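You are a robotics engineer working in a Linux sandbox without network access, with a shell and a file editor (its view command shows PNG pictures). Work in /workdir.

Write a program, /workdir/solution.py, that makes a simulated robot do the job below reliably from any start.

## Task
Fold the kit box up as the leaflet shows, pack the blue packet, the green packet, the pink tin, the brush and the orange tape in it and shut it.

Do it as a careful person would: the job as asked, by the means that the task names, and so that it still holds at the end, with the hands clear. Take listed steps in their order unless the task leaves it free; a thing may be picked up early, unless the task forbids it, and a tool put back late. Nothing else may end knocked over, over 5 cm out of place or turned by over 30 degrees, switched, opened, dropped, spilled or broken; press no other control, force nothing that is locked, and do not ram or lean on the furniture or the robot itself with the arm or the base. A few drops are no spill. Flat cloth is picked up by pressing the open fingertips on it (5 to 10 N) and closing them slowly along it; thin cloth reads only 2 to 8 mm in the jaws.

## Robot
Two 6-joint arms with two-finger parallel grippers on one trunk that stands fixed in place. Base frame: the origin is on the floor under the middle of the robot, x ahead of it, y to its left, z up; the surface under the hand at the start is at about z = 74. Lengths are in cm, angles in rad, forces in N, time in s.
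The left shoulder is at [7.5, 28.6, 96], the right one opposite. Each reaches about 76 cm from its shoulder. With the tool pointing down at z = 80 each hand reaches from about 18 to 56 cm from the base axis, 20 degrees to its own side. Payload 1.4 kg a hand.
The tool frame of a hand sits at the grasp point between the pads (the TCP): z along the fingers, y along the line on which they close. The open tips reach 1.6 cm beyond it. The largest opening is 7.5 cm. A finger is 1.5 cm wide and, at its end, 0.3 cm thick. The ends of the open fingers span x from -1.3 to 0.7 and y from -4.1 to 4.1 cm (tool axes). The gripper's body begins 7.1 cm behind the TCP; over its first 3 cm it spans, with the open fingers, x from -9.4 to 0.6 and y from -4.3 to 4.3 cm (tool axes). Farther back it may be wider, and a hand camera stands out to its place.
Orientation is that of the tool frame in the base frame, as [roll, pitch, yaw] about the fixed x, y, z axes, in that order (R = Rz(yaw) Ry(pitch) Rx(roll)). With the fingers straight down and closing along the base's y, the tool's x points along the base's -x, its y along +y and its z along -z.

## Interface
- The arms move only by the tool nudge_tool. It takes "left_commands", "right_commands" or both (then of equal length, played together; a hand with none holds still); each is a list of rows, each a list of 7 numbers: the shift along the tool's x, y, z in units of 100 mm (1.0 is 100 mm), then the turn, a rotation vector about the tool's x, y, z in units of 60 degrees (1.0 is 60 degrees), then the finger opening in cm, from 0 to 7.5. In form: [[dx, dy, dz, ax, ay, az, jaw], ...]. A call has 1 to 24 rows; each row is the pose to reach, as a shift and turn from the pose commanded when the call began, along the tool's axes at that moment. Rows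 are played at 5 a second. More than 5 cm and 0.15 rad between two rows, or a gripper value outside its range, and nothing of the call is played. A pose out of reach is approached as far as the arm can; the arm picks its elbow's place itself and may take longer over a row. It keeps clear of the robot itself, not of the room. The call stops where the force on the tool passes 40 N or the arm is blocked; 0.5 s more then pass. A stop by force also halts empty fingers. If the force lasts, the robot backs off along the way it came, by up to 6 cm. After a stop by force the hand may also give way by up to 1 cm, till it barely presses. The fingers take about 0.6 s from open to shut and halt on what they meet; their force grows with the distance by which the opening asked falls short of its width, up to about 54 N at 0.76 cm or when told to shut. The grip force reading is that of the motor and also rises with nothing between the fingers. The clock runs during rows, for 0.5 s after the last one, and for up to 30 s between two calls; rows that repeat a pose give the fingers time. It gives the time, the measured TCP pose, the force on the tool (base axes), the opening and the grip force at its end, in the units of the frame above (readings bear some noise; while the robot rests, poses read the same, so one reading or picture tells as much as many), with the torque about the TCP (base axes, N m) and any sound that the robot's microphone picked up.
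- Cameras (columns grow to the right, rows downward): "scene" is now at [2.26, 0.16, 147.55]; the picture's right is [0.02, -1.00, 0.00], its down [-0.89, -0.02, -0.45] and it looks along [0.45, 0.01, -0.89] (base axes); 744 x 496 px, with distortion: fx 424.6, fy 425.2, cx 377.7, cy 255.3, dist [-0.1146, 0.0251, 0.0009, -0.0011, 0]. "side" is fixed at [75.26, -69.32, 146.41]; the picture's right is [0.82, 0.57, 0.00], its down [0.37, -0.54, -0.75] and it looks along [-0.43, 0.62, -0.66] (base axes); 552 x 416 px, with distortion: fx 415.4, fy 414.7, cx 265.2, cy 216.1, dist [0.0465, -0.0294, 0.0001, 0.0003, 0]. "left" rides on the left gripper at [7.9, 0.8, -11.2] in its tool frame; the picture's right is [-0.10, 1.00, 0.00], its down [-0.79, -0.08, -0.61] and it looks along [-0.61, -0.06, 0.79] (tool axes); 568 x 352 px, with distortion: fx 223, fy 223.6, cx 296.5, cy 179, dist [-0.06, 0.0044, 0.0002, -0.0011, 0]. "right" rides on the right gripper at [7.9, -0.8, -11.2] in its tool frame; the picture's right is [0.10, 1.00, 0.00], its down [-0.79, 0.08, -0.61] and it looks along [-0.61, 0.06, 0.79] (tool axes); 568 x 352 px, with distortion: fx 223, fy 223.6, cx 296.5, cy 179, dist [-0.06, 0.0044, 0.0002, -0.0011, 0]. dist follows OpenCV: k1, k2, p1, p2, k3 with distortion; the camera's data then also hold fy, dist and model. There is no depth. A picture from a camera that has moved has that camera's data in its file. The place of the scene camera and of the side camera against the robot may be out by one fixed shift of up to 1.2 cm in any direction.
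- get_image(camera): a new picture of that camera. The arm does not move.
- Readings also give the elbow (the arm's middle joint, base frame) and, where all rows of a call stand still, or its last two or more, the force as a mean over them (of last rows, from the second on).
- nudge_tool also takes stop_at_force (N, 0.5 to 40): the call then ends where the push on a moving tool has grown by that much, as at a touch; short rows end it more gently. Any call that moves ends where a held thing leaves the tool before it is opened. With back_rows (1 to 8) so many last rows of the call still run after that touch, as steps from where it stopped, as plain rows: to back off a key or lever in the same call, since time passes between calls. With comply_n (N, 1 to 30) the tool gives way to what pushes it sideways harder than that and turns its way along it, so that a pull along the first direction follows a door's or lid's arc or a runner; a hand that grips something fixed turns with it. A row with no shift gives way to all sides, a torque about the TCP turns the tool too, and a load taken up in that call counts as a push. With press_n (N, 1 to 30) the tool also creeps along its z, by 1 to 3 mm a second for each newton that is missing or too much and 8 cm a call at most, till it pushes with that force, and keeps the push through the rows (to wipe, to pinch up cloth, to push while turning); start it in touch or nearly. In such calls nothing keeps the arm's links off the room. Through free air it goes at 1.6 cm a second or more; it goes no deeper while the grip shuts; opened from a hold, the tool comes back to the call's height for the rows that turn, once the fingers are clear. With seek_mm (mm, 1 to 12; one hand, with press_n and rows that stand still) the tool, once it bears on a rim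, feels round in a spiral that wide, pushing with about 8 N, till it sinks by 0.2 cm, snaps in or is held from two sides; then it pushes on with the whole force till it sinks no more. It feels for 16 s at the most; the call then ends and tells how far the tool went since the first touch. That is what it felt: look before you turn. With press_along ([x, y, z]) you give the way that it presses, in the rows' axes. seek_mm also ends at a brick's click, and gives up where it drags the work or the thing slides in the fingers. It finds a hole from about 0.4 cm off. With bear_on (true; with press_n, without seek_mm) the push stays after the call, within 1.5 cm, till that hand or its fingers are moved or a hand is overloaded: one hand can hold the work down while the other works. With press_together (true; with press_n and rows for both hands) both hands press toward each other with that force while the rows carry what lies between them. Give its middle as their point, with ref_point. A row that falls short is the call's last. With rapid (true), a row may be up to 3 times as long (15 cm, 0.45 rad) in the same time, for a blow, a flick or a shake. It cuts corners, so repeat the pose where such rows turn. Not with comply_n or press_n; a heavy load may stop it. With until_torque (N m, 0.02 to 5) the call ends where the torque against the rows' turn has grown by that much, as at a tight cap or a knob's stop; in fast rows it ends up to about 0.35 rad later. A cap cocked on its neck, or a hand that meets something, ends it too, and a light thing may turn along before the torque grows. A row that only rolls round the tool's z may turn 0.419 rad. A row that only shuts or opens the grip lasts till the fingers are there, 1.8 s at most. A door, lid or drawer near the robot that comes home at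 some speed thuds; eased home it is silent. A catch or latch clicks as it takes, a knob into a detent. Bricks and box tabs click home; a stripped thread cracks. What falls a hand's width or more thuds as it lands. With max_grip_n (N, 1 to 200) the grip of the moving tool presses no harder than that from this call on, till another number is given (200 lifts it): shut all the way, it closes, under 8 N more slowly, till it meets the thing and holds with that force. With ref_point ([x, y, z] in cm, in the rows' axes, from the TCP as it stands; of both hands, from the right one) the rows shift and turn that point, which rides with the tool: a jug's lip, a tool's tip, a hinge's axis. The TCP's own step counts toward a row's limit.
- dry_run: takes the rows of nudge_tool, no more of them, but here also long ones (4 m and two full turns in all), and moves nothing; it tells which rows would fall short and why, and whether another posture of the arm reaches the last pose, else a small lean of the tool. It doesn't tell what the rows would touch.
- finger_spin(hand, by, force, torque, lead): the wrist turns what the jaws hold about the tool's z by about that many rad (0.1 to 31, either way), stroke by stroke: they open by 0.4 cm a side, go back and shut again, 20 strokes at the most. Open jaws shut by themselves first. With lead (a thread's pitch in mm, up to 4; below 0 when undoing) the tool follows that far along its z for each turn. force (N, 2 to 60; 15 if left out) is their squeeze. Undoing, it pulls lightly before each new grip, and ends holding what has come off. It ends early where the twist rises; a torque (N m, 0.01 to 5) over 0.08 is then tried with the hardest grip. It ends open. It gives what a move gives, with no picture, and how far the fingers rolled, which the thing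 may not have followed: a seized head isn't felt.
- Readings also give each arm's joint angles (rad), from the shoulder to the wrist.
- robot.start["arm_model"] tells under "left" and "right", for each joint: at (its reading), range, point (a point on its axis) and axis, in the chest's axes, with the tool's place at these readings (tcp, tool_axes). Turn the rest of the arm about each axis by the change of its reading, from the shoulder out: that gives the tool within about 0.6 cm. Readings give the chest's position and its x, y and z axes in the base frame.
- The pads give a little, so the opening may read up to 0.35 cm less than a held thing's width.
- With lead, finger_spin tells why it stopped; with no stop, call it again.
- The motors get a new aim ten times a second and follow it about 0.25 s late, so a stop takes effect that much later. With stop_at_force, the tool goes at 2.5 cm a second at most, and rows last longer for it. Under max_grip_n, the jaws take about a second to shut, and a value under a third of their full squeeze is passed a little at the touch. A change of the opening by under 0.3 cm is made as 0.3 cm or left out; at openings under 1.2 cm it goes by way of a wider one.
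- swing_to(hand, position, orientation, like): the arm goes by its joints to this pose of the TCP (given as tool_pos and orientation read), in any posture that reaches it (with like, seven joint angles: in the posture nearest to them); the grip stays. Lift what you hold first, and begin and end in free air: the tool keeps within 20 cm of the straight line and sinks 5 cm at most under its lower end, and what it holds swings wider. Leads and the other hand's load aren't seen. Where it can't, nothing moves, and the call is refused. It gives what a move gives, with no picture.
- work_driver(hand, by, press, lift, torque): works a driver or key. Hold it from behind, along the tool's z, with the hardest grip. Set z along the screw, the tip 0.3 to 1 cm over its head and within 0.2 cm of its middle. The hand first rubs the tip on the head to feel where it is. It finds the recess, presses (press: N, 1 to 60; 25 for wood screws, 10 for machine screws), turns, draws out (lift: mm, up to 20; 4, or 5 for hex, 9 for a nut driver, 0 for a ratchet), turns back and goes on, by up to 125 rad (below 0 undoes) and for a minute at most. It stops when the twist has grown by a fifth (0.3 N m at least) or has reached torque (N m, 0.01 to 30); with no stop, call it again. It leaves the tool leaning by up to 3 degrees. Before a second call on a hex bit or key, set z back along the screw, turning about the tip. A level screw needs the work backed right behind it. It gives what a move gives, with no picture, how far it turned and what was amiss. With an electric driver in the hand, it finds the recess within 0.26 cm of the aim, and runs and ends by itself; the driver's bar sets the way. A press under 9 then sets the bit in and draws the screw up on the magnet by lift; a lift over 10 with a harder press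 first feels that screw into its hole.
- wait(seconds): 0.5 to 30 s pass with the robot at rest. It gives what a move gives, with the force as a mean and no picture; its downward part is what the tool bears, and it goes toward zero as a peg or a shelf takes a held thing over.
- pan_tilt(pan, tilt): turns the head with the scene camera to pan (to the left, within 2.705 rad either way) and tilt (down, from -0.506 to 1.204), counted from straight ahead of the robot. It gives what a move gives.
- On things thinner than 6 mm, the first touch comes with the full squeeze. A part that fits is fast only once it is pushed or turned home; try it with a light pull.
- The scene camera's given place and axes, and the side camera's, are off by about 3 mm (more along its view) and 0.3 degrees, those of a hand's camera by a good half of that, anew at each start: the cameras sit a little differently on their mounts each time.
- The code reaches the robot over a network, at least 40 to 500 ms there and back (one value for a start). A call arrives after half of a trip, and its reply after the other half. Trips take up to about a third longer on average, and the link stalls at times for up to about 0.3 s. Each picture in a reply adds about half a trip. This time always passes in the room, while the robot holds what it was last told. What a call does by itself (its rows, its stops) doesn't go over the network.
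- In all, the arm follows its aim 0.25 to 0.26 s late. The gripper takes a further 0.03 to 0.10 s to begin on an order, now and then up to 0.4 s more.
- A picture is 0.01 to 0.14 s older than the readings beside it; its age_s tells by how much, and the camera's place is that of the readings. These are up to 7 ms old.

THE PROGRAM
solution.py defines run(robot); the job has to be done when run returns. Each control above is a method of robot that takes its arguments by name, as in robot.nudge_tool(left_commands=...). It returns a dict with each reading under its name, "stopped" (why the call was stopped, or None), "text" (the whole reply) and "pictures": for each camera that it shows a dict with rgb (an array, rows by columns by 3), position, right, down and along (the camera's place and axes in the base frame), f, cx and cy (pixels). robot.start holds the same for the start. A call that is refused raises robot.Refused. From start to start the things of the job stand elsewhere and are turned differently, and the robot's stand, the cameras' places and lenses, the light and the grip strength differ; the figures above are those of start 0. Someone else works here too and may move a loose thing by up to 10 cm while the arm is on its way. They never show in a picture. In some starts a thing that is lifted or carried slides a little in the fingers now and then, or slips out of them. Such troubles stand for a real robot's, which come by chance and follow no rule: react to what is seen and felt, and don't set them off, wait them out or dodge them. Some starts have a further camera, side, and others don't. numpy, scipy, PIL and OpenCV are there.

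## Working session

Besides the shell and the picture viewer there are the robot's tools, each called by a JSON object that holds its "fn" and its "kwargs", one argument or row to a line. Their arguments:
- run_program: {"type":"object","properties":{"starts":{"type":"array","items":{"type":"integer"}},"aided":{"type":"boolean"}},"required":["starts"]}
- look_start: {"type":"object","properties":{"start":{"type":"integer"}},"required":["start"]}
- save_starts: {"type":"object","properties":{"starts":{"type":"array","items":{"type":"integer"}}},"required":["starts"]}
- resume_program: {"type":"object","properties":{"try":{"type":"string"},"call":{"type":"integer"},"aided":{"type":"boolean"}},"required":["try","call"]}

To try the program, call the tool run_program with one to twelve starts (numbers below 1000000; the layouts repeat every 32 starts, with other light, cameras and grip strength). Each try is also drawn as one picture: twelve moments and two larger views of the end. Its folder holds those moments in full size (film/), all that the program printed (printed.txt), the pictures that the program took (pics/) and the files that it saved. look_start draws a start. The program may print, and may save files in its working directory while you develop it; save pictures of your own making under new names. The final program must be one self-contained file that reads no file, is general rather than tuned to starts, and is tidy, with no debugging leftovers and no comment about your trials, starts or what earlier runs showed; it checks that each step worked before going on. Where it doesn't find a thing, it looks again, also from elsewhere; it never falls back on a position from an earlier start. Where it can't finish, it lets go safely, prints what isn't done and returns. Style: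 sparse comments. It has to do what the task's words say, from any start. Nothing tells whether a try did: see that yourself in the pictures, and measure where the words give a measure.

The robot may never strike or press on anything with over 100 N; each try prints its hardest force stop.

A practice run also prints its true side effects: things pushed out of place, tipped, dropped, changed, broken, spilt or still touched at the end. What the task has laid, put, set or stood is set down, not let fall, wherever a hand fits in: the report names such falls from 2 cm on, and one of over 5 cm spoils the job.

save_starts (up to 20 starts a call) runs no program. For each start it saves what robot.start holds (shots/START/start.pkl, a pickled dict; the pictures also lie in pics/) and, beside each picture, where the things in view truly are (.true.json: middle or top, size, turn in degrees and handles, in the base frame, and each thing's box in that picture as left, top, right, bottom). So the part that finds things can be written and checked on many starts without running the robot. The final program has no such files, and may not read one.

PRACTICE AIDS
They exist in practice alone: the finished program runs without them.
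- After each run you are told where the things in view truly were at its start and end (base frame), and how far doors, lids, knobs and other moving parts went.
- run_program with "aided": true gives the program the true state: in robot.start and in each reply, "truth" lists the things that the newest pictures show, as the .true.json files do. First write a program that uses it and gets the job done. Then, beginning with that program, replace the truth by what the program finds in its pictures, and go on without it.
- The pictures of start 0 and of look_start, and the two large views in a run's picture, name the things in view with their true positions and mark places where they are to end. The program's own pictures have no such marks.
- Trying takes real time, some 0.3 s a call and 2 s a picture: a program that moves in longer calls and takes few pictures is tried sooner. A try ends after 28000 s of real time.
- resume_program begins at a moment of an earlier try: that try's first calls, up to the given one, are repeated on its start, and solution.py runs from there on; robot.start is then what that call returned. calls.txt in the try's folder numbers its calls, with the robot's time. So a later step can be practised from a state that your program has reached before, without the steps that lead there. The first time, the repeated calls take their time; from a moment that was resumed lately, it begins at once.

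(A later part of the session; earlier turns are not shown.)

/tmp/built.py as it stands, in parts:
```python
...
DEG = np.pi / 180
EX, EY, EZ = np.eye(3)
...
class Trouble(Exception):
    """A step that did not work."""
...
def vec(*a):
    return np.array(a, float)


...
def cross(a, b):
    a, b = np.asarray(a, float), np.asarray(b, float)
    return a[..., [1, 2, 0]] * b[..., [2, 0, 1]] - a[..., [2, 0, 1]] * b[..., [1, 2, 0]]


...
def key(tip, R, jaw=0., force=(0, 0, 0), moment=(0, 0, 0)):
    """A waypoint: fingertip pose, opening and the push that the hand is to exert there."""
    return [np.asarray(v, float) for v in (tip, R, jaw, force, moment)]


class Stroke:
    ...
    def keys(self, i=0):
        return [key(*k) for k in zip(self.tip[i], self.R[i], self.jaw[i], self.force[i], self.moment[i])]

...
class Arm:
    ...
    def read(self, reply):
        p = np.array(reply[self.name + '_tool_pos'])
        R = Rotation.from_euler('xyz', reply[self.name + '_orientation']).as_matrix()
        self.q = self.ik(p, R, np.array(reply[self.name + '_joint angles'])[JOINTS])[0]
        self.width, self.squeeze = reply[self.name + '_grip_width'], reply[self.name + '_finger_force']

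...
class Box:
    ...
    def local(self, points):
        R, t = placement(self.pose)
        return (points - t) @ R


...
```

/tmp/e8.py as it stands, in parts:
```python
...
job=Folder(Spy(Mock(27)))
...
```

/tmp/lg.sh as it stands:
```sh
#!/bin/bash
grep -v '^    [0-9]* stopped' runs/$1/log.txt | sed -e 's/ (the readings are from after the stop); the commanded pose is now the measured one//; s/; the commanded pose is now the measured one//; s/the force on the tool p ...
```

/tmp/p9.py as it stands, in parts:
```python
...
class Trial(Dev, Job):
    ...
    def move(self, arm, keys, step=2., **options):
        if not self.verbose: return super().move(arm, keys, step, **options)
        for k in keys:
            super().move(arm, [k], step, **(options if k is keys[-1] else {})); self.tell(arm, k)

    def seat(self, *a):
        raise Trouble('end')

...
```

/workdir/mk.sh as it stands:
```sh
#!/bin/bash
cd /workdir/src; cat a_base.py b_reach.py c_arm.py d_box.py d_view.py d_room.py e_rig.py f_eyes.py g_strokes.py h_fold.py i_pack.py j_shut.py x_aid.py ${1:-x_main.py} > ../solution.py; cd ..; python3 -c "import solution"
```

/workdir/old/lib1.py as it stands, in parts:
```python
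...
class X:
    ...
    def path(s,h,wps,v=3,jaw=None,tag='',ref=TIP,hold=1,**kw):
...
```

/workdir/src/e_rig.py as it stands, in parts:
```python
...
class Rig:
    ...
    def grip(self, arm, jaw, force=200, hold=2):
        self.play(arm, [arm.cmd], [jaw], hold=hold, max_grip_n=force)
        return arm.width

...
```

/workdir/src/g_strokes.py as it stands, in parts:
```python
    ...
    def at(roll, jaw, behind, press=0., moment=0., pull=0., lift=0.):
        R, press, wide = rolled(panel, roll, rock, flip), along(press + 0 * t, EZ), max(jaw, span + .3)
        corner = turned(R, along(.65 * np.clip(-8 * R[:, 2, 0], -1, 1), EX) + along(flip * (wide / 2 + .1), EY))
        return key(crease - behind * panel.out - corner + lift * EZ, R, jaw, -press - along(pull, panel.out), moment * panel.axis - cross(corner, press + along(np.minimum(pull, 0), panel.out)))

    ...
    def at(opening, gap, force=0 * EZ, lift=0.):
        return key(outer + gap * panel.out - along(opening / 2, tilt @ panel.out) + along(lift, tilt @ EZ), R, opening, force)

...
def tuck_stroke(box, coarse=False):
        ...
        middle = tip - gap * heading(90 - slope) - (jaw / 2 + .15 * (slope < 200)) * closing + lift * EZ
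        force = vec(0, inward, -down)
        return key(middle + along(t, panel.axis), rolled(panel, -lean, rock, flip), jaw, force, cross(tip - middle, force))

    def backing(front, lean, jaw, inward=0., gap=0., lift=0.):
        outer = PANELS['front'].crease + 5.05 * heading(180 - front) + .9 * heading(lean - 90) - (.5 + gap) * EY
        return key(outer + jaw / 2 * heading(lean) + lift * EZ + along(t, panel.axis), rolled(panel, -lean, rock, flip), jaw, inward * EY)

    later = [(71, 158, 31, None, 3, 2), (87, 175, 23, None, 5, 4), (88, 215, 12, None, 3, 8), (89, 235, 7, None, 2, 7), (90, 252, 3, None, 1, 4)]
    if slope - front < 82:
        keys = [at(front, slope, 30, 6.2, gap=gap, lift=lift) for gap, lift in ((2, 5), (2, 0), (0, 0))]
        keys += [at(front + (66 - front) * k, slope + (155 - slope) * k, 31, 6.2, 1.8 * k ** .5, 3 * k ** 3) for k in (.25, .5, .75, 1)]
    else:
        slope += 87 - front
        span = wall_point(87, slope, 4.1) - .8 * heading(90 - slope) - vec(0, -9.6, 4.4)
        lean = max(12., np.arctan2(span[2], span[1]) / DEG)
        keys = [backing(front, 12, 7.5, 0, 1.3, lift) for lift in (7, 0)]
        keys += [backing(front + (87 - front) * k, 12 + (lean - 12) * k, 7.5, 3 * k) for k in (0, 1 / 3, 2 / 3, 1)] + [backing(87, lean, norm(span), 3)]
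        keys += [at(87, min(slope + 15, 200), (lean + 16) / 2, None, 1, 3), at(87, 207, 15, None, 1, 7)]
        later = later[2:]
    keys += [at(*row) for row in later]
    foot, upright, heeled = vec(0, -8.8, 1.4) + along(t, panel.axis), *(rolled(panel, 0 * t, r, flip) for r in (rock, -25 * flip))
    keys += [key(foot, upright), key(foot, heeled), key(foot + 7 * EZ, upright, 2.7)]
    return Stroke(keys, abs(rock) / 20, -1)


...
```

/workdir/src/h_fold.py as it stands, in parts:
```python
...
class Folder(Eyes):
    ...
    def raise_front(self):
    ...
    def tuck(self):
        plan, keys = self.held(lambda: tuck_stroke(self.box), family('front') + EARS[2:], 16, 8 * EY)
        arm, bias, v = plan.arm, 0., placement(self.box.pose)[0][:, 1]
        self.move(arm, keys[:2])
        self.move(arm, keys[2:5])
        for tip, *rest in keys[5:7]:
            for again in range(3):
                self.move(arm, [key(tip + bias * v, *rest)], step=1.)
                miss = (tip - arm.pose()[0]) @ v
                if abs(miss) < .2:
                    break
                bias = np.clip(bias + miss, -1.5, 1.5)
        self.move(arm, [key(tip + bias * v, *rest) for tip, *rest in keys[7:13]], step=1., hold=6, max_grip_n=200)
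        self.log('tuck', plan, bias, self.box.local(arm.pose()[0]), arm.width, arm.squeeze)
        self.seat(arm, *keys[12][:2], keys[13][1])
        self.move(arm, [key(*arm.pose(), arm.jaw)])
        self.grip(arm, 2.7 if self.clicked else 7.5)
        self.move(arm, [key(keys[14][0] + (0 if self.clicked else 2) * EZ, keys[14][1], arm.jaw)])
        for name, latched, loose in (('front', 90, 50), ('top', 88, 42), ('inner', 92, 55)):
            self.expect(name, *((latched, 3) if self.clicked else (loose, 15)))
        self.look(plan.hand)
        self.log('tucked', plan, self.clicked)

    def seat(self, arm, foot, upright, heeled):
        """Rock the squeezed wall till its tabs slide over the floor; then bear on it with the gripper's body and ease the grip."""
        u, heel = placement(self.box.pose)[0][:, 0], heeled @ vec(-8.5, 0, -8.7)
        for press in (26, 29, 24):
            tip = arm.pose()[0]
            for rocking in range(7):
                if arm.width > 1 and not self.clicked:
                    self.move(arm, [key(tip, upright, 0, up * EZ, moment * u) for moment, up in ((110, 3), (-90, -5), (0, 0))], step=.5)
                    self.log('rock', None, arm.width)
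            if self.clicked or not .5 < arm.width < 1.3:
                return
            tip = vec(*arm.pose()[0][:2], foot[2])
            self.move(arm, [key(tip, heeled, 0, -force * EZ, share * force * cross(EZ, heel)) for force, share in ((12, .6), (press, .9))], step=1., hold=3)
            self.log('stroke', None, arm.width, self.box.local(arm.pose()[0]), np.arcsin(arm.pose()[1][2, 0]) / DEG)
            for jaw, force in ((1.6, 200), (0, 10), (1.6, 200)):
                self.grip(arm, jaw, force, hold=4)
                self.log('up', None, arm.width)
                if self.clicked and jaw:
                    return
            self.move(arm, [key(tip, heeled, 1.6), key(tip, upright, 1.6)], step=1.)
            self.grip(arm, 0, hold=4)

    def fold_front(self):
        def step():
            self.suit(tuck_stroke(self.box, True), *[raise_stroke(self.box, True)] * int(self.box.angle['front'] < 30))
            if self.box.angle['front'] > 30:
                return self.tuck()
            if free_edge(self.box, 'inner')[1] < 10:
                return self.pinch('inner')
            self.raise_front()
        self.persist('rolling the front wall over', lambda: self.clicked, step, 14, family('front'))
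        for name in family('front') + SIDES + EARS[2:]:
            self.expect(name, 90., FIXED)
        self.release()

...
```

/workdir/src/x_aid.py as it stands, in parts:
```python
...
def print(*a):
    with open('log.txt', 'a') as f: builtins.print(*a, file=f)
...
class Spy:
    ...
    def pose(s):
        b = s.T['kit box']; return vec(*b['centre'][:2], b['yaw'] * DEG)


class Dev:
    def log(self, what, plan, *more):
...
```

```bash
cd /workdir; /tmp/lg.sh 109_start61 150 | awk '/checkpoint flat/{p=1} p' | grep -v " rock " | head -70 | cut -c1-150; cat /tmp/p9.py
```

```text
checkpoint flat call 221
lifting the inner wall: the right arm stopped in row 13 (right hand): the arm was blocked (hand on something outside)
235 471s review None | [45 2 32.] [-0.4 0.5 0.6] 
lifting the inner wall: the right arm stopped in row 13 (right hand): the arm was blocked (hand on something outside)
247 495s review None | [45 2 31.] [-0.5 0.5 0.5] 
lifting the inner wall: the right arm stopped in row 13 (right hand): the arm was blocked (hand on something outside)
259 518s review None | [45 2 31.] [-0.4 0.4 0.5] 
270 538s slide r m6.4 [44.7 1.9 0.5] [44.7 -4.1 0.3] | [45 -4 16.] [-0.2 0.4 0.7] 
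283 571s pinch r m0.6 inner [37.] [6.1 19.5 4.2 0 ] | [45 -4 16.] [-0.2 0.5 1.2] top 11/-0 inn 13/13
293 588s slide r m6.5 [44.8 -4.4 0.3] [42.8 -7.4 0.3] | [43 -8 16.] [-0.1 0.3 1 ] 
303 602s slide r m6.4 [43.1 -7.6 0.3] [41.1 -7.6 0.3] | [41 -7 16.] [-0.1 0.4 1.2] 
318 640s ear l m0.2 back ear+ [150.] 0.22 | [41 -7 17.] [-0.4 0.4 0.7] be+ 77/78
330 664s slide l m2.8 [41 -7 0.3] [41 2 0.2] | [41 2 9.] [-0.6 0.3 0.9] 
345 697s ear l m1.6 back ear+ [170.] 0.22 | [41 2 9.] [-0.5 0.4 1.1] be+ 86/88
358 727s slide r m5.0 [41.1 2.2 0.2] [43.1 -3.8 0.4] | [43 -4 25.] [-0.2 0.4 0.7] 
374 769s ear r m1.0 back ear- [170.] 0.18 | [43 -4 23.] [-0.1 0.3 1 ] be- 87/87
386 793s slide r m4.6 [42.8 -3.9 0.4] [40.8 -6.9 -0 ] | [40 -7 -1.] [-0.1 0.4 1.3] fe+ -27~-35
402 836s ear r m2.6 front ear+ [170.] 0.33 | [41 -5 -18.] [-0.1 0.3 1.4] fe+ 76/72
411 853s ear r m0.9 front ear+ [170.] 0.33 | [42 -5 -26.] [-0.2 0.4 0.8] fe+ 80/78
426 885s ear r m1.1 front ear- [100.] 0.22 | [41 -5 -26.] [-0.3 0.4 0.8] s+ 76~84 fe- 49/49
443 927s ear r m4.5 front ear- [170.] 0.18 | [41 -5 -26.] [-0.3 0.2 0.8] s+ 84~84 fe- 89/89
checkpoint ears call 444
456 952s slide r m5.9 [40.9 -4.9 -0.5] [40.9 -4.9 -0.2] | [40 -5 -11.] [-0.2 0.4 0.4] be+ 95~87
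469 987s pinch r m0.3 inner [42.] [5.7 19.1 4.4 17.4] | [40 -5 -11.] [-0.3 0.4 0.6] top 25/-0 inn 30/26 be+ 87/87
rolling the front wall over: the right arm stopped in row 5 (right hand): 40 N
489 1027s review None | [40 -4 -11.] [-0.3 0.4 1.1] top 21/-0
506 1063s raise r m0.3 | [40 -3 -12.] [-0.3 0.4 1.1] fro 39/46 top 44/-0 inn 59/54 fe- 88/113
514 tuck 0.0 [-2.7 -7.9 5.2] 3.48 53.9 f91 t-3.1 s105.4
rolling the front wall over: the right arm stopped in row 14 (right hand): the arm was blocked
530 1114s review None | [40 -3 -12.] [-0.3 0.3 0.3] fro 44/51 top 57/22 inn 104/99 fe+ 79/84 fe- 90/88
541 1134s slide r m6.6 [40 -2.8 -0.2] [42 -5.8 -0.2] | [42 -6 -12.] [-0.1 0.3 1.3] 
557 tuck -0.6 [-2.8 -9 1.6] 0.81 44.6 f91 t56.9 s179.3
rolling the front wall over: the right arm stopped in row 15 (right hand): the arm was blocked
569 1193s review None | [42 -5 -1.] [-0.2 0.4 1.3] top 62/32 inn 114/109 fe+ 86/84
580 1212s slide r m6.5 [41.7 -5.5 -0 ] [41.7 -8.5 -0 ] | [42 -8 -1.] [-0.1 0.3 1.3] 
594 tuck 0.0 [-3 -9 1.5] 0.81 43.5 f91 t57.4 s179.3
rolling the front wall over: the right arm stopped in row 15 (right hand): the arm was blocked
606 1269s review None | [42 -8 12.] [-0.3 0.4 1.2] fro 40/51 top 73/33 inn 119/110
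616 1287s slide r m5.6 [41.6 -8 0.2] [41.6 -8 -0.1] | [42 -8 -3.] [0 0.4 0.8] inn 113/110
631 tuck -0.46 [-2.6 -9 2.3] 0.81 48.8 f90 t57.6 s179.4
rolling the front wall over: the right arm stopped in row 11 (right hand): the arm was blocked
643 1343s review None | [40 -8 5.] [-0.2 0.4 0.9] inn 118/110
rolling the front wall over: the right arm stopped in row 3 (right hand): the held thing left the tool
665 1385s review None | [40 -8 5.] [-0.2 0.4 1.1] top 73/22 inn 110/99
675 1403s slide r m6.3 [40 -8 0.1] [40 -5 -0.1] | [40 -5 -3.] [-0.1 0.3 1.5] inn 97/99 fe+ 91/82
689 tuck 0.0 [-3 -9.1 2 ] 0.85 49.5 f91 t55.3 s179.1
rolling the front wall over: the right arm stopped in row 15 (right hand): the arm was blocked
701 1460s review None | [40 -5 1.] [-0.3 0.4 0.7] top 67/32 inn 114/109 fe- 95/88
rolling the front wall over: the right arm stopped in row 3 (right hand): the held thing left the tool
724 1503s review None | [40 -5 1.] [-0.3 0.4 0.7] top 65/28 inn 111/105 fe+ 86/83 be- 83/84
738 tuck -0.7 [-2.7 -8.6 2.8] 1.89 46.3 f89 t44.9 s160.1
740 stroke 0.85 [-2.9 -8.8 3.5] 25.72 f90 t59.3 s179.4
rolling the front wall over: the right arm stopped in row 1 (right hand): 40 N
752 1560s review None | [40 -5 1.] [-0.3 0.4 0.7] top 63/34 inn 116/111
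763 1580s slide l m5.7 [39.8 -4.9 0 ] [41.8 -4.9 -0.1] | [42 -4 -7.] [-0.6 0 0.6] fro 48/51 top 55/34 inn 110/111
778 tuck -0.91 [-2.6 -8.9 2.1] 0.85 54.4 f90 t58.1 s179.4
rolling the front wall over: the right arm stopped in row 11 (right hand): the arm was blocked
790 1636s review None | [42 -5 -5.] [-0.3 0.4 0.4] inn 114/111
803 tuck -0.36 [-2.8 -9 2 ] 0.81 55.3 f90 t57.6 s179.3
rolling the front wall over: the right arm stopped in row 15 (right hand): the arm was blocked
815 1687s review None | [42 -5 -3.] [-0.2 0.3 1.3] top 60/34 fe+ 90/84
827 tuck 0.0 [-2.6 -7.5 4.3] 4.29 46.0 f87 t-4.7 s120.6
rolling the front wall over: the right arm stopped in row 9 (right hand): the held thing left the tool
844 1751s review None | [42 -5 -2.] [-0.3 0.4 0.6] fro 42/51 top 62/20 inn 107/100
Traceback (most recent call last):
 File "solution.py", line 2291, in run
 try: f()
 ~^^
 File "solution.py", line 1857, in fold_front
 self.persist('rolling the front wall over', lambda: self.clicked, step, 14, family('front'))

def sighted(job, arm):
    view = job.view(arm.name); R0, C0 = view.R.copy(), view.C.copy(); x = np.zeros(6)
    angles = job.box.angles(); T = job.robot.angles()
    for i, n in enumerate(NAMES): angles[0, i] = T.get(n, angles[0, i])
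    for reach in (14, 10, 7, 5, 4, 3, 3):
        view.R, view.C = rotv(x[3:]) @ R0, C0 + x[:3]
        o = Outline(view, job.box.pose, angles); off, cl = o.offsets(reach); p, n = o.point[0], o.normal[0]
        J = -np.c_[n, cross(p - view.C, n)]; s = np.hypot(o.scale[0], .04); step = np.zeros(6); K = np.diag(vec(1, 1, 1, .04, .04, .04) ** -2.)
        for w in (reach, reach / 2):
            W = np.clip(cl, 0, 1.5) * (cl > .15) / (1 + ((off - J @ step) / s / w) ** 2) ** 2 / s ** 2 * .4
            step = np.linalg.solve(K + J.T @ (J * W[:, None]), J.T @ (W * off) - K @ x)
        x += step
    tip, R = arm.pose(); Q = rotv(x[3:])
    return Q @ (tip - C0) + C0 + x[:3], Q @ R


class Trial(Dev, Job):
    verbose = False

    def tell(self, arm, k):
        out = []; R0 = placement(self.box.pose)[0]
        for tip, R in (k[:2], arm.pose(), sighted(self, arm)):
            Rl = R0.T @ R; out += [self.box.local(tip)[1:].round(2).tolist(), '%.0f' % (np.arctan2(-Rl[2, 2], Rl[1, 2]) / DEG)]
        T = self.robot.angles()
        print(self.robot.n, 'f/t/i %.0f %.0f %.0f' % (T['front'], T['top'], T['inner']), 'e %.0f %.0f' % (T['front ear+'], T['front ear-']), *out, 'w %.2f sq %.0f' % (arm.width, arm.squeeze), 'F', (R0.T @ arm.felt())[1:])

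    def move(self, arm, keys, step=2., **options):
        if not self.verbose: return super().move(arm, keys, step, **options)
        for k in keys:
            super().move(arm, [k], step, **(options if k is keys[-1] else {})); self.tell(arm, k)

    def seat(self, *a):
        raise Trouble('end')

    def held(self, *a):
        r = super().held(*a)
        self.verbose = self.box.angle['front'] > 30
        0 and print('z', placement(self.box.pose)[0].T @ r[1][0][1][:, 2], 'x', placement(self.box.pose)[0].T @ r[1][0][1][:, 0], self.box.local(r[1][0][0]))
        return r


def run(robot):
    job = at_look(Trial, robot, '089_start15', 424, SIDES)
    try:
        job.raise_front(); job.tuck()
    except Exception:
        import traceback; print(traceback.format_exc()[-60:])
```

```bash
cd /workdir; for s in 38 36 41 53 62 63 48 57; do echo "== $s"; /tmp/lg.sh 109_start$s 130 | awk '/checkpoint front/{p=0} /checkpoint flat/{p=1} p' | grep -v " rock \|slide\| ear " | head -24 | cut -c1-125; done
```

```text
== 38
checkpoint flat call 168
183 354s pinch r m0.6 inner [37.] [5.8 16.7 4.5 13 ] | [43 -8 37.] [0.5 -0.1 0.2] top 9/-0 inn 10/12
196 382s pinch r m0.6 inner [37.] [5.5 17.1 4.5 7.3] | [43 -8 37.] [0.5 -0.1 0.1] top 17/0 inn 20/21
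checkpoint ears call 399
418 808s raise l m0.3 | [38 3 185.] [0.6 -0 -0 ] fro 42/45 top 41/-0 inn 51/52
426 tuck 0.0 [3 -8.4 2.5] 1.46 41.1 f90 t42.4 s165.1
428 stroke 0.83 [3.8 -8.9 2.7] 27.63 f90 t59.3 s179.4
 429 heard: click, click
429 up 1.61 f90 t86.3 s179.1
434 838s tucked l m2.7 True | [38 3 185.] [0.7 0.1 -0.2] fro 88/89 top 85/87 inn 175/179 s+ 90/89 fe+ 83/90 fe- 86/90
== 36
checkpoint flat call 188
204 404s pinch r m0.9 inner [37.] [5.9 16.6 4.5 5.5] | [43 -6 -25.] [0.3 0.1 -0.4] top 7/-1 inn 8/11
217 435s pinch r m0.3 inner [42.] [5.7 17.3 4.4 13 ] | [43 -6 -24.] [0.4 0.1 -0.3] top 17/-0 inn 20/24 s+ 84/82
checkpoint ears call 357
388 809s raise r m0.3 | [43 -5 -1.] [0.5 0.3 -0 ] fro 42/46 top 41/-0 inn 52/50 fe+ 84/111
396 tuck 0.0 [-3.5 -8.2 2.5] 1.94 37.5 f90 t36.8 s155.1
398 stroke 0.84 [-4.5 -8.7 2.3] 28.13 f90 t59.3 s179.5
399 up 1.62 f90 t70.0 s176.8
400 up 0.93 f90 t69.4 s178.7
401 up 1.62 f90 t69.2 s178.6
404 stroke 0.84 [-4.6 -8.9 1.4] 26.3 f90 t61.4 s179.6
 405 heard: click, click
405 up 1.62 f90 t88.4 s180.0
410 856s tucked r m0.8 True | [43 -5 -1.] [0.5 0.1 -0.5] fro 89/89 top 85/88 inn 176/179 s+ 90~86 fe+ 86/90 s- 90/89
== 41
checkpoint flat call 233
248 522s pinch r m0.3 inner [42.] [5.4 16.9 4.5 11.5] | [44 3 37.] [-0.5 -0.4 -0.7] top 10/-1 inn 11/13
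261 555s pinch r m0.3 inner [42.] [5.3 18.5 4.4 15.1] | [44 3 37.] [-0.6 -0.4 -0.8] top 20/-0 inn 23/26
checkpoint ears call 401
 407 left hand out of reach, approached as far as the arm can: row 10 (row 10: the arm would meet the robot's body; short by 
rolling the front wall over: the left arm fell short
413 919s review None | [37 -4 23.] [-0.4 -0.2 -0.5] top 13/-0 inn 12/26
430 958s raise r m0.3 | [36 -4 23.] [-0.3 -0.3 0.1] fro 42/46 top 41/0 inn 52/50 fe+ 86/86
439 tuck -0.33 [-2.8 -8.7 4.5] 0.82 60.1 f90 t9.8 s139.5
rolling the front wall over: the right arm stopped in row 15 (right hand): the arm was blocked
451 1001s review None | [36 -4 22.] [-0.3 -0.2 0.1] fro 33/47 top 52/2 inn 92/79
463 tuck 0.0 [-3.1 -8.8 1.7] 0.81 48.6 f91 t56.4 s179.2
464 stroke 0.82 [-3.5 -8.8 1.6] 25.65 f90 t59.0 s179.4
465 up 1.61 f90 t69.6 s175.7
466 up 0.94 f90 t73.0 s180.2
 467 heard: click, click
467 up 1.62 f90 t82.1 s179.1
472 1046s tucked r m2.3 True | [36 -4 23.] [-0.4 -0.3 0.1] fro 90/90 top 86/82 inn 177/179 s+ 89/89 fe+ 94/90 s- 90/89
== 53
checkpoint flat call 198
213 424s pinch r m0.9 inner [37.] [5.8 16.8 4.8 5.6] | [36 11 17.] [-0.4 0.3 0.3] top 9/-1 inn 11/12
226 453s pinch r m0.9 inner [37.] [5.7 17 4.4 12 ] | [37 11 17.] [-0.5 0.2 0.5] top 17/-0 inn 22/22
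checkpoint ears call 401
430 894s raise r m0.3 | [34 8 6.] [-0.5 0.2 0.8] fro 39/45 top 44/0 inn 59/53 s+ 80~86
438 tuck 0.0 [-3 -7.5 5 ] 2.86 55.4 f92 t1.2 s97.7
rolling the front wall over: the right arm stopped in row 13 (right hand): 40 N
450 935s review None | [34 8 6.] [-0.4 0.2 0.7] fro 40/51 top 61/1 inn 81/71 s+ 85/85 fe+ 77/83
463 tuck -0.32 [-2.9 -8.7 2.3] 0.84 56.1 f91 t53.7 s178.2
464 stroke 0.84 [-3.3 -8.6 2.4] 26.72 f90 t58.7 s179.4
 465 heard: click, click
465 up 1.55 f90 t86.0 s179.2
470 972s tucked r m1.5 True | [34 8 6.] [-0.4 0.1 0.8] fro 89/90 top 85/86 inn 176/179 s+ 89~85 fe+ 87/90 s- 91/89
== 62
checkpoint flat call 173
188 407s pinch l m0.6 inner [37.] [6.1 17 4.6 5.5] | [38 8 191.] top 11/0 inn 12/14 be- -37~-37
201 439s pinch l m0.6 inner [37.] [6 17.4 4.4 12.5] | [38 9 191.] top 18/-0 inn 19/23
checkpoint ears call 338
357 787s raise l m0.3 | [37 6 174.] fro 41/46 top 41/0 inn 53/50 fe- 85/108
366 tuck -0.31 [3.1 -8.9 2.3] 0.92 55.1 f91 t51.0 s176.2
367 stroke 0.82 [3.7 -8.9 2.3] 26.64 f90 t58.7 s179.4
368 up 1.6 f90 t69.6 s178.6
369 up 0.88 f90 t69.7 s180.0
 370 heard: click, click
370 up 1.56 f90 t87.0 s179.2
375 823s tucked l m2.5 True | [37 6 174.] fro 88/89 top 86/87 inn 177/179 s+ 90~84 fe- 85/90
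== 63
checkpoint flat call 207
222 482s pinch r m1.2 inner [32.] [5.9 17.2 4.6 4.2] | [39 2 -25.] top 8/0 inn 9/11
235 513s pinch r m1.2 inner [32.] [5.9 17.5 4.5 14.1] | [39 2 -25.] top 15/0 inn 20/19
 272 heard: thud, thud
checkpoint ears call 358
rolling the front wall over: the right arm stopped in row 4 (right hand): 40 N
392 879s review None | [39 2 -7.] top 5/0 fe+ 77/78
409 917s raise r m0.3 | [39 3 -6.] fro 39/46 top 44/-0 inn 58/52
417 tuck 0.0 [-3.1 -8.4 4.3] 1.61 60.4 f90 t22.1 s142.7
rolling the front wall over: the right arm stopped in row 15 (right hand): the arm was blocked
430 962s review None | [39 3 -6.] fro 43/48 top 58/29 inn 105/102 fe+ 78/84
444 tuck -0.5 [-3.1 -8.9 1 ] 0.81 59.7 f90 t58.3 s179.4
445 stroke 0.84 [-1.8 -9.3 1 ] 19.57 f90 t60.0 s179.6
rolling the front wall over: the right arm stopped in row 1 (left hand): 40 N
457 1019s review None | [40 3 4.] fro 46/51 top 57/35 inn 112/108 fe+ 87~90
483 tuck -0.43 [-3.2 -9 0.9] 0.84 60.0 f90 t59.2 s179.5
484 stroke 0.84 [-1.6 -9.5 1.1] 19.72 f90 t60.5 s179.5
485 up 1.64 f90 t69.9 s177.0
486 up 0.87 f90 t76.7 s180.3
 487 heard: click, click
487 up 1.58 f90 t83.6 s179.1
492 1091s tucked r m2.4 True | [40 -2 1.] fro 92/90 top 86/84 inn 178/179 fe+ 88/90 s- 88/89
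== 48
checkpoint flat call 223
238 520s pinch r m0.5 inner [37.] [5.8 16.9 4.4 8.9] | [46 -1 41.] [1 -0.4 -1.1] top 10/-0 inn 11/12 s- 82/81
251 552s pinch r m0.5 inner [37.] [5.3 17.8 4.5 12 ] | [46 -1 41.] [1 -0.4 -1.1] top 18/0 inn 20/22
checkpoint ears call 374
406 916s raise r m0.3 | [42 -2 -7.] [1.1 -0.4 -0.9] fro 39/45 top 43/-0 inn 57/52 fe+ 84/110
414 tuck 0.0 [-3.1 -8 2.8] 2.13 48.6 f90 t35.7 s152.2
416 stroke 0.81 [-4.1 -8.8 2.8] 28.26 f90 t58.9 s179.4
417 up 1.59 f90 t69.1 s178.5
418 up 0.88 f90 t70.6 s180.1
 419 heard: click, click
419 up 1.57 f90 t87.4 s179.4
424 956s tucked r m2.2 True | [42 -2 -7.] [1.1 -0.4 -0.9] fro 89/89 top 85/87 inn 175/179 s+ 88~87 fe+ 84/90 s- 90/89
== 57
checkpoint flat call 372
lifting the inner wall: the right arm stopped in row 1 (right hand): the arm was blocked (hand on something outside)
387 792s review None | [45 -2 43.] 
lifting the inner wall: the right arm stopped in row 13 (right hand): the arm was blocked (hand on something outside)
399 818s review None | [45 -1 43.] 
lifting the inner wall: the right arm stopped in row 13 (right hand): the arm was blocked (hand on something outside)
411 842s review None | [45 -1 42.] 
435 893s pinch r m0.6 inner [37.] [6.1 20 4.6 10.6] | [45 -5 27.] top 11/-0 inn 13/14
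checkpoint ears call 604
rolling the front wall over: the right arm stopped in row 4 (right hand): 40 N
636 1331s review None | [41 -5 4.] top 7/-0 inn 9/14 fe+ 85/84
653 1369s raise r m0.3 | [41 -5 4.] fro 44/44 top 43/0 inn 57/60
661 tuck 0.0 [-3.3 -8.8 2.3] 0.81 52.7 f91 t56.6 s179.3
662 stroke 0.81 [-3.6 -9 2.4] 25.41 f90 t59.3 s179.4
663 up 1.62 f90 t69.9 s178.1
664 up 0.9 f90 t70.0 s180.0
 665 heard: click, click
665 up 1.59 f90 t86.8 s179.4
670 1403s tucked r m1.6 True | [41 -5 4.] fro 90/89 top 87/86 inn 176/179 s+ 89~87 fe+ 95/90 s- 90/89
```

```bash
cd /workdir; for r in runs/08[0-9]_start*; do /tmp/lg.sh $(basename $r) 140 2>/dev/null | grep "pinch.*inner" | head -3 | sed -e 's/|.*top/| top/' | cut -c1-100 | sed "s/^/$(basename $r) /"; done | head -30
python3 - <<'E'
s=open('/tmp/p9.py').read()
s=s.replace("'089_start15', 424","'109_start45', 351").replace("job.raise_front(); job.tuck()","job.tuck()")
open('/tmp/p9.py','w').write(s)
E
./mk.sh /tmp/p9.py
```

```text
089_start1 197 406s pinch r m0.6 inner [37.] [5.9 18.2 5.3 0 ] | top 4/5 inn 4/4
089_start1 210 436s pinch r m0.3 inner [42.] [6.3 17.4 5.1 0 ] | [39 -8 26.] [0.8 -0.5 0.1] inn 7/6 s+ 82/83
089_start1 223 464s pinch r m0.2 inner [32.] [5.8 17.4 5.3 1.9] | top 14/13 inn 14/13
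089_start13 213 399s pinch r m0.3 inner [42.] [6.2 16.8 5.2 0.2] | top 19/19 inn 21/19
089_start14 244 551s pinch r m0.6 inner [37.] [5.7 17.8 5.2 0 ] | top 3/4
089_start14 257 580s pinch r m0.3 inner [42.] [5.5 13.7 5.1 0 ] | [43 -8 -18.] [-0.6 0.4 0.4] inn 4/3
089_start14 270 612s pinch r m0.2 inner [32.] [5.8 18.3 5.2 0 ] | top 9/9 inn 8/8
089_start15 250 480s pinch r m0.5 inner [37.] [5.7 16.7 5.2 0.1] | top 16/10 inn 20/21
089_start2 252 501s pinch r m0.6 inner [37.] [6.4 18.3 5.2 0 ] | top 5/6 inn 6/4
089_start2 265 529s pinch r m0.6 inner [37.] [5.8 16.9 5.2 1.1] | top 14/14 inn 15/13
089_start29 238 461s pinch r m0.2 inner [37.] [5.4 9.6 5.2 0.1] | top 23/1 inn 27/1
089_start29 413 828s pinch r m0.1 inner [42.] [6.2 21 5.2 1.8] | top 16/14 inn 17/13
089_start4 217 434s pinch r m0.3 inner [42.] [5.5 12.8 5.2 0 ] | top 4/4
089_start4 230 463s pinch r m0.5 inner [37.] [6 17.6 5.2 0 ] | top 9/8 inn 8/8 s- 84/83
089_start4 243 490s pinch r m0.5 inner [37.] [5.5 13.9 5 9.1] | top 14/14 inn 14/14 be- -8~-7
```

{"fn": "resume_program", "kwargs": {
  "try": "109_start45",
  "call": 351,
  "aided": true
}}

```text
start 45: the program ran to its end; ended at 784 s after 31 calls; force stops 0; side effects: wj kit inner is still touched; wj kit lid is still touched; picture: runs/110_start45/film.png
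truly, at the start (base frame, cm): kit box middle [39.8, -2.5, 74.1], turned -17.0 degrees; blue packet middle [61.4, -26.0, 74.9], turned 58.0 degrees; kit box inside top [39.8, -2.3, 74.3], turned -17.0 degrees; green packet middle [34.3, -40.6, 74.9], turned -105.0 degrees; pink tin middle [43.5, -30.0, 74.8], turned 167.0 degrees; brush middle [37.7, 46.2, 74.9], turned 52.0 degrees; orange tape middle [55.7, 41.0, 74.9], turned 147.0 degrees; kit box lid flap middle [49.8, 29.7, 74.1], turned to 0.0 degrees (shut 90.0, open 0.0); kit box left lid wing middle [35.5, 23.2, 74.1], turned to 0.0 degrees (shut 90.0, open 0.0); kit box inner wall middle [34.6, -19.1, 74.1], turned to -0.0 degrees (shut 90.0, open 0.0); kit box wall top middle [35.4, -16.4, 74.1], turned to -0.0 degrees (shut 90.0, open 0.0); kit box lid middle [46.6, 19.4, 74.1], turned to 0.0 degrees (shut 90.0, open 0.0); kit box front wall middle [36.3, -13.7, 74.1], turned to -0.0 degrees (shut 90.0, open 0.0); clamp bar middle [55.0, -69.0, 74.5], turned 0.0 degrees; kit box left front ear middle [24.1, -9.9, 74.1], turned to -0.0 degrees (shut 90.0, open 0.0); kit box right front ear middle [48.4, -17.5, 74.1], turned to -0.0 degrees (shut 90.0, open 0.0)
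truly, at the end (base frame, cm): kit box middle [43.0, -2.2, 74.1], turned -4.0 degrees; blue packet middle [61.4, -26.0, 74.9], turned 58.0 degrees; kit box inside top [43.0, -2.1, 74.3], turned -4.0 degrees; green packet middle [34.3, -40.6, 74.9], turned -105.0 degrees; pink tin middle [51.3, -30.0, 74.8], turned 163.0 degrees; brush middle [37.7, 46.2, 74.9], turned 52.0 degrees; orange tape middle [55.7, 41.0, 74.9], turned 147.0 degrees; kit box wall top middle [42.3, -11.2, 79.6], turned to 6.6 degrees (shut 90.0, open 0.0); kit box inner wall middle [42.5, -8.7, 79.6], turned to 88.5 degrees (shut 90.0, open 0.0); kit box lid middle [44.7, 20.6, 74.1], turned to 0.0 degrees (shut 90.0, open 0.0); kit box front wall middle [42.3, -11.3, 76.7], turned to 91.2 degrees (shut 90.0, open 0.0); kit box left front ear middle [34.8, -10.2, 77.1], turned to 96.3 degrees (shut 90.0, open 0.0); kit box right lid wing middle [56.3, 20.1, 74.2], turned to 0.4 degrees (shut 90.0, open 0.0); kit box back wall middle [43.8, 9.5, 74.1], turned to -0.0 degrees (shut 90.0, open 0.0); kit box right front ear middle [50.0, -11.3, 77.1], turned to 95.8 degrees (shut 90.0, open 0.0); kit box left side middle [32.5, -1.5, 76.7], turned to 82.1 degrees (shut 90.0, open 0.0)
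truly, parts that move: kit box lid flap turns from 90 (shut) to 0 (open) degrees: 0 at the start, 0 to 0.1 on the way, 0.1 at the end; kit box left lid wing turns from 90 (shut) to 0 (open) degrees: 0 at the start, 0 to 0.1 on the way, 0.1 at the end; kit box inner wall turns from 90 (shut) to 0 (open) degrees: -0 at the start, -0.1 to 108.8 on the way, 88.5 at the end; kit box wall top turns from 90 (shut) to 0 (open) degrees: -0 at the start, -1.8 to 12.9 on the way, 6.6 at the end; kit box lid turns from 90 (shut) to 0 (open) degrees: 0 at the start, -0.2 to 1.4 on the way, 0 at the end; kit box front wall turns from 90 (shut) to 0 (open) degrees: -0 at the start, -0.9 to 93 on the way, 91.2 at the end; kit box left front ear turns from 90 (shut) to 0 (open) degrees: -0 at the start, -17.1 to 168.8 on the way, 96.3 at the end; kit box right front ear turns from 90 (shut) to 0 (open) degrees: -0 at the start, -39 to 137.8 on the way, 95.8 at the end
```

```bash
cd /workdir; /tmp/lg.sh 110_start45 200 | head -40
```

```text
356 f/t/i 45 1 54 e 103 89 [-17.38, 11.85] 60 [-17.41, 11.71] 60 [-17.11, 11.79] 60 w 6.20 sq 0 F [-0.5 1.1]
358 f/t/i 45 1 54 e 103 89 [-17.38, 6.85] 60 [-17.42, 6.58] 60 [-17.13, 6.87] 60 w 6.20 sq 0 F [-0.4 1.3]
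360 f/t/i 46 1 58 e 103 89 [-15.42, 6.45] 60 [-15.4, 6.33] 60 [-15.22, 6.68] 60 w 6.20 sq 0 F [-0.3 0.5]
362 f/t/i 55 1 62 e 78 89 [-13.96, 6.6] 59 [-13.77, 6.42] 59 [-13.47, 6.54] 59 w 6.20 sq 0 F [-0.4 1.5]
364 f/t/i 63 2 67 e 81 89 [-12.56, 6.51] 59 [-12.25, 6.42] 59 [-12.31, 7.55] 60 w 6.20 sq 0 F [-0.5 1.1]
366 f/t/i 68 3 75 e 83 89 [-11.26, 6.17] 59 [-11.01, 5.91] 59 [-10.85, 6.09] 59 w 6.20 sq 0 F [-0.4 0.9]
368 f/t/i 66 3 76 e 82 89 [-11.5, 6.17] 59 [-11.24, 5.91] 59 [-11.37, 7.62] 61 w 6.20 sq 0 F [-0.4 0.9]
370 f/t/i 72 5 85 e 84 89 [-10.34, 5.61] 59 [-10.15, 5.16] 59 [-9.99, 5.25] 59 w 6.20 sq 0 F [-0.4 -0.7]
372 f/t/i 78 5 83 e 86 89 [-8.89, 6.1] 59 [-8.46, 5.74] 59 [-8.38, 5.79] 59 w 4.08 sq 1 F [0.3 0.7]
374 f/t/i 91 4 80 e 97 94 [-7.55, 5.2] 67 [-6.86, 5.34] 66 [-6.89, 5.5] 66 w 5.02 sq 1 F [2.9 -3.3]
376 f/t/i 92 5 86 e 100 104 [-7.58, 2.86] 78 [-6.83, 4.99] 75 [-6.91, 5.34] 74 w 4.38 sq 9 F [4.7 -19.3]
378 f/t/i 92 3 93 e 99 102 [-7.97, 1.94] 83 [-7.21, 4.95] 80 [-7.3, 5.33] 79 w 3.52 sq 17 F [4.2 -22.1]
380 f/t/i 91 2 99 e 97 98 [-8.42, 1.4] 87 [-7.65, 4.96] 84 [-7.49, 5.36] 84 w 2.62 sq 21 F [3.1 -21.8]
382 f/t/i 91 7 88 e 96 96 [-9.05, 1.4] 90 [-8.45, 5.61] 87 [-8.36, 6.15] 88 w 0.00 sq 43 F [2 -20.2]
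382 tuck -0.25 [-3 -8.4 5.6] 0.0 42.6 f91 t6.6 s95.1
0, in seat
 raise Trouble('end')
<run_path>.Trouble: end
```

```bash
cd /workdir; f(){ grep "^$2 " runs/$1/forces.txt | sed -e 's/  */ /g; s/\[ /[/g; s/\. / /g' | cut -c1-230; }; for n in 557 558 595 632 740 741; do f 109_start61 $n; done; echo; for n in 418 445 446 484; do f 109_start63 $n; done; for n in 440 464; do f 109_start41 $n; done;  f 109_start62 367; f 109_start57 662; f 109_start36 398; f 109_start48 416; grep -h "blocked" runs/109_start61/log.txt | grep stopped: | head -5 | cut -c1-300
```

```text
740 r plan [0 0 -26.] read [8.4 1.8 32 ] felt [-15.7 -0.5 -30.8] q [0.3 1.2 1 1.5 1.4 0.3] tip [37.2 -13.9 77.5] z [-0.4 0 -0.9] w 0.8 

445 r plan [0 0 -26.] read [-9.9 -4 28.2] felt [-10.7 -0.1 -24.3] q [0.5 1.2 1 1.3 1.4 0.5] tip [36.3 -5.8 75 ] z [-0.3 -0 -0.9] w 0.8 
484 r plan [0 0 -26.] read [-10.6 -3.5 27.8] felt [-11.6 0.4 -25.2] q [0.4 1.1 1.2 1.2 1.4 0.4] tip [36.3 -11.1 75.1] z [-0.3 -0 -0.9] w 0.8 
464 r plan [0 0 -26.] read [-6.2 -2.9 27.2] felt [-9.7 -3.2 -25.9] q [0.5 1.1 1.1 1.3 1.5 0.1] tip [36 -13.4 75.6] z [-0.4 -0.2 -0.9] w 0.8 
367 l plan [0 0 -26.] read [-3.5 -0.5 29.6] felt [-11.8 0.9 -27.3] q [0.4 1 1.3 1.3 1.4 0.3] tip [33.8 15.3 76.3] z [-0.4 0.1 -0.9] w 0.8 
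662 r plan [0 0 -26.] read [-5.9 -1.2 29.2] felt [-12.5 -1.1 -28.3] q [0.4 1.2 1 1.4 1.5 0.2] tip [38.1 -13.7 76.4] z [-0.4 -0 -0.9] w 0.8 
398 r plan [0 0 -26.] read [8.2 1.9 27.2] felt [-11 0.2 -26.8] q [0.3 1.2 1 1.4 1.4 0.2] tip [38.2 -13.9 76.3] z [-0.5 0 -0.9] w 0.8 
416 r plan [0 0 -26.] read [4.2 1.6 29.6] felt [-11.6 1.3 -27.7] q [0.4 1.2 1 1.4 1.3 0.5] tip [37 -10 76.8] z [-0.5 0.1 -0.9] w 0.8 
```

```bash
cd /workdir; python3 - <<'E'
import sys; sys.path.append('/tmp'); from sub import *
sub(G,"later = [(71, 158, 31, None, 3, 2), (87, 175, 23, None, 5, 4), (88, 215, 12, None, 3, 8), (89, 235, 7, None, 2, 7), (90, 252, 3, None, 1, 4)]",
 "later = [(71, 158, 31, None, 3, 2), (86, 180, 30, None, 3, 6), (88, 215, 22, None, 2, 10), (89, 235, 14, None, 2, 9), (90, 252, 5, None, 1, 4)]")
sub(G,"keys += [at(87, min(slope + 15, 200), (lean + 16) / 2, None, 1, 3), at(87, 207, 15, None, 1, 7)]","keys += [at(87, min(slope + 15, 200), max(lean, 24), None, 1, 4), at(87, 207, 23, None, 1, 8)]")
s=open(H).read()
a=s.index("        for press in (26, 29, 24):"); b=s.index("    def fold_front(self):")
s=s[:a]+'''        for press in (23, 26):
            tip = arm.pose()[0]
            for rocking in range(7):
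                if arm.width > 1 and not self.clicked:
                    self.move(arm, [key(tip, upright, 0, up * EZ, moment * u) for moment, up in ((110, 3), (-90, -5), (0, 0))], step=.5)
                    self.log('rock', None, arm.width)
            if self.clicked or not .5 < arm.width < 1.3:
                return
            for force in (12, press, press, press):
                tip = vec(*arm.pose()[0][:2], foot[2])
                self.move(arm, [key(tip, heeled, 0, -force * EZ, .8 * force * cross(EZ, heel))], step=1., hold=2)
                self.log('stroke', None, arm.width, self.box.local(arm.pose()[0]), np.arcsin(arm.pose()[1][2, 0]) / DEG)
                self.grip(arm, 1.6, hold=4)
                self.log('up', None, arm.width)
                if self.clicked:
                    return
                if self.grip(arm, 0, 10, hold=4) > 1.1:
                    break
            self.move(arm, [key(tip, heeled)], step=1.)
            self.grip(arm, 1.6)
            self.move(arm, [key(tip, upright, 1.6)], step=1.)
            self.grip(arm, 0, hold=4)

'''+s[b:]
open(H,'w').write(s)
sub(G,"keys += [key(foot, upright), key(foot, heeled), key(foot + 7 * EZ, upright, 2.7)]","keys += [key(foot, upright), key(foot + .6 * EZ, heeled), key(foot + 7 * EZ, upright, 2.7)]")
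sub(H,"self.seat(arm, *keys[12][:2], keys[13][1])","self.seat(arm, keys[12][1], *keys[13][:2])")
sub(H,"def seat(self, arm, foot, upright, heeled):","def seat(self, arm, upright, foot, heeled):")
s=open('/tmp/p9.py').read()
s=s.replace("    def seat(self, *a):\n        raise Trouble('end')","    def seat(self, *a):\n        self.verbose = False; super().seat(*a)")
open('/tmp/p9.py','w').write(s)
E
./mk.sh /tmp/p9.py
```

```text
(no output)
```

{"fn": "resume_program", "kwargs": {
  "try": "109_start45",
  "call": 351,
  "aided": true
}}

```text
start 45: the program ran to its end; ended at 789 s after 34 calls; force stops 0; side effects: wj kit lid is still touched; picture: runs/111_start45/film.png
truly, at the start (base frame, cm): kit box middle [39.8, -2.5, 74.1], turned -17.0 degrees; blue packet middle [61.4, -26.0, 74.9], turned 58.0 degrees; kit box inside top [39.8, -2.3, 74.3], turned -17.0 degrees; green packet middle [34.3, -40.6, 74.9], turned -105.0 degrees; pink tin middle [43.5, -30.0, 74.8], turned 167.0 degrees; brush middle [37.7, 46.2, 74.9], turned 52.0 degrees; orange tape middle [55.7, 41.0, 74.9], turned 147.0 degrees; kit box lid flap middle [49.8, 29.7, 74.1], turned to 0.0 degrees (shut 90.0, open 0.0); kit box left lid wing middle [35.5, 23.2, 74.1], turned to 0.0 degrees (shut 90.0, open 0.0); kit box inner wall middle [34.6, -19.1, 74.1], turned to -0.0 degrees (shut 90.0, open 0.0); kit box wall top middle [35.4, -16.4, 74.1], turned to -0.0 degrees (shut 90.0, open 0.0); kit box lid middle [46.6, 19.4, 74.1], turned to 0.0 degrees (shut 90.0, open 0.0); kit box front wall middle [36.3, -13.7, 74.1], turned to -0.0 degrees (shut 90.0, open 0.0); clamp bar middle [55.0, -69.0, 74.5], turned 0.0 degrees; kit box left front ear middle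 [24.1, -9.9, 74.1], turned to -0.0 degrees (shut 90.0, open 0.0); kit box right front ear middle [48.4, -17.5, 74.1], turned to -0.0 degrees (shut 90.0, open 0.0)
truly, at the end (base frame, cm): kit box middle [42.9, -2.3, 74.2], turned -4.0 degrees; blue packet middle [61.4, -26.0, 74.9], turned 58.0 degrees; kit box inside top [42.9, -2.1, 74.3], turned -4.0 degrees; green packet middle [34.3, -40.6, 74.9], turned -105.0 degrees; pink tin middle [51.3, -30.0, 74.8], turned 163.0 degrees; brush middle [37.7, 46.2, 74.9], turned 52.0 degrees; orange tape middle [55.7, 41.0, 74.9], turned 147.0 degrees; kit box lid middle [44.6, 20.6, 74.1], turned to 0.1 degrees (shut 90.0, open 0.0); kit box inner wall middle [42.1, -13.9, 81.0], turned to 60.9 degrees (shut 90.0, open 0.0); kit box right lid wing middle [56.3, 20.1, 74.2], turned to 0.4 degrees (shut 90.0, open 0.0); kit box wall top middle [42.0, -14.8, 78.4], turned to 1.2 degrees (shut 90.0, open 0.0); kit box left front ear middle [34.7, -10.5, 77.1], turned to 89.2 degrees (shut 90.0, open 0.0); kit box front wall middle [42.1, -13.0, 76.2], turned to 51.7 degrees (shut 90.0, open 0.0); kit box back wall middle [43.8, 9.4, 74.1], turned to -0.1 degrees (shut 90.0, open 0.0); kit box lid flap middle [45.5, 31.3, 74.1], turned to 0.1 degrees (shut 90.0, open 0.0); kit box right back ear middle [51.3, 6.2, 77.1], turned to 84.6 degrees (shut 90.0, open 0.0)
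truly, parts that move: kit box lid flap turns from 90 (shut) to 0 (open) degrees: 0 at the start, 0 to 0.1 on the way, 0.1 at the end; kit box left lid wing turns from 90 (shut) to 0 (open) degrees: 0 at the start, 0 to 0 on the way, 0 at the end; kit box inner wall turns from 90 (shut) to 0 (open) degrees: -0 at the start, -0 to 100.8 on the way, 60.9 at the end; kit box wall top turns from 90 (shut) to 0 (open) degrees: -0 at the start, -0 to 7.1 on the way, 1.2 at the end; kit box lid turns from 90 (shut) to 0 (open) degrees: 0 at the start, 0 to 0.1 on the way, 0.1 at the end; kit box front wall turns from 90 (shut) to 0 (open) degrees: -0 at the start, -0 to 92.8 on the way, 51.7 at the end; kit box left front ear turns from 90 (shut) to 0 (open) degrees: -0 at the start, -0 to 111.6 on the way, 89.2 at the end; kit box right front ear turns from 90 (shut) to 0 (open) degrees: -0 at the start, -0 to 104.2 on the way, 89.6 at the end
```

```bash
cd /workdir; /tmp/lg.sh 111_start45 200 | tail -n +7 | head -40
```

```text
368 f/t/i 74 4 83 e 85 89 [-10.09, 5.61] 59 [-9.96, 5.26] 59 [-9.94, 5.44] 59 w 6.20 sq 0 F [0.1 -1.1]
370 f/t/i 79 5 82 e 86 89 [-8.65, 6.1] 59 [-8.34, 5.71] 59 [-8.3, 5.79] 59 w 4.08 sq 1 F [0.6 0.8]
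372 f/t/i 92 5 84 e 102 100 [-7.35, 4.45] 60 [-6.83, 4.47] 59 [-6.85, 4.7] 59 w 5.32 sq 2 F [0.6 -5 ]
374 f/t/i 93 7 86 e 104 111 [-7.34, 2.47] 68 [-6.85, 4.4] 65 [-6.99, 4.75] 64 w 4.56 sq 5 F [5.2 -19.9]
376 f/t/i 92 4 93 e 103 104 [-7.73, 1.74] 76 [-7.16, 4.6] 73 [-7.33, 5.04] 72 w 3.58 sq 15 F [5.8 -23.7]
378 f/t/i 92 -0 101 e 101 102 [-8.17, 1.36] 85 [-7.54, 4.88] 82 [-7.69, 5.32] 81 w 2.72 sq 29 F [3.9 -23 ]
380 f/t/i 91 6 83 e 96 96 [-8.8, 1.4] 90 [-8.47, 5.65] 88 [-8.45, 6.23] 89 w 0.00 sq 46 F [2.5 -20.6]
380 tuck 0.0 [-2.9 -8.5 5.6] 0.0 46.0 f91 t6.2 s89.6
385 788s tucked r m0.9 False | [43 -2 -5.] fro 41/52 top 60/1 inn 101/62 s+ 81~82 fe+ 76/90 be+ 84/85 s- 84~82 fe- 86/89 be- 87~88
```

```bash
cd /workdir; ls runs/111_start45/pics | tail -12; ls runs/111_start45/film; python3 - <<'E'
import cv2,glob,numpy as np
fs=sorted(glob.glob('/workdir/runs/111_start45/pics/*right.png'))
print(fs[-8:])
ims=[cv2.imread(f) for f in fs[-6:-2]]
cv2.imwrite('/workdir/v/a.png',np.vstack([np.hstack(ims[:2]),np.hstack(ims[2:])]))
E
```

```text
424_right.json
424_right.png
426_right.json
426_right.png
428_right.json
428_right.png
430_right.json
430_right.png
434_scene.json
434_scene.png
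435_right.json
435_right.png
00_751s.png
01_751s.png
02_756s.png
03_756s.png
04_756s.png
05_756s.png
06_788s.png
07_788s.png
08_788s.png
09_788s.png
10_789s.png
11_789s.png
['/workdir/runs/111_start45/pics/418_right.png', '/workdir/runs/111_start45/pics/420_right.png', '/workdir/runs/111_start45/pics/422_right.png', '/workdir/runs/111_start45/pics/424_right.png', '/workdir/runs/111_start45/pics/426_right.png', '/workdir/runs/111_start45/pics/428_right.png', '/workdir/runs/111_start45/pics/430_right.png', '/workdir/runs/111_start45/pics/435_right.png']
```

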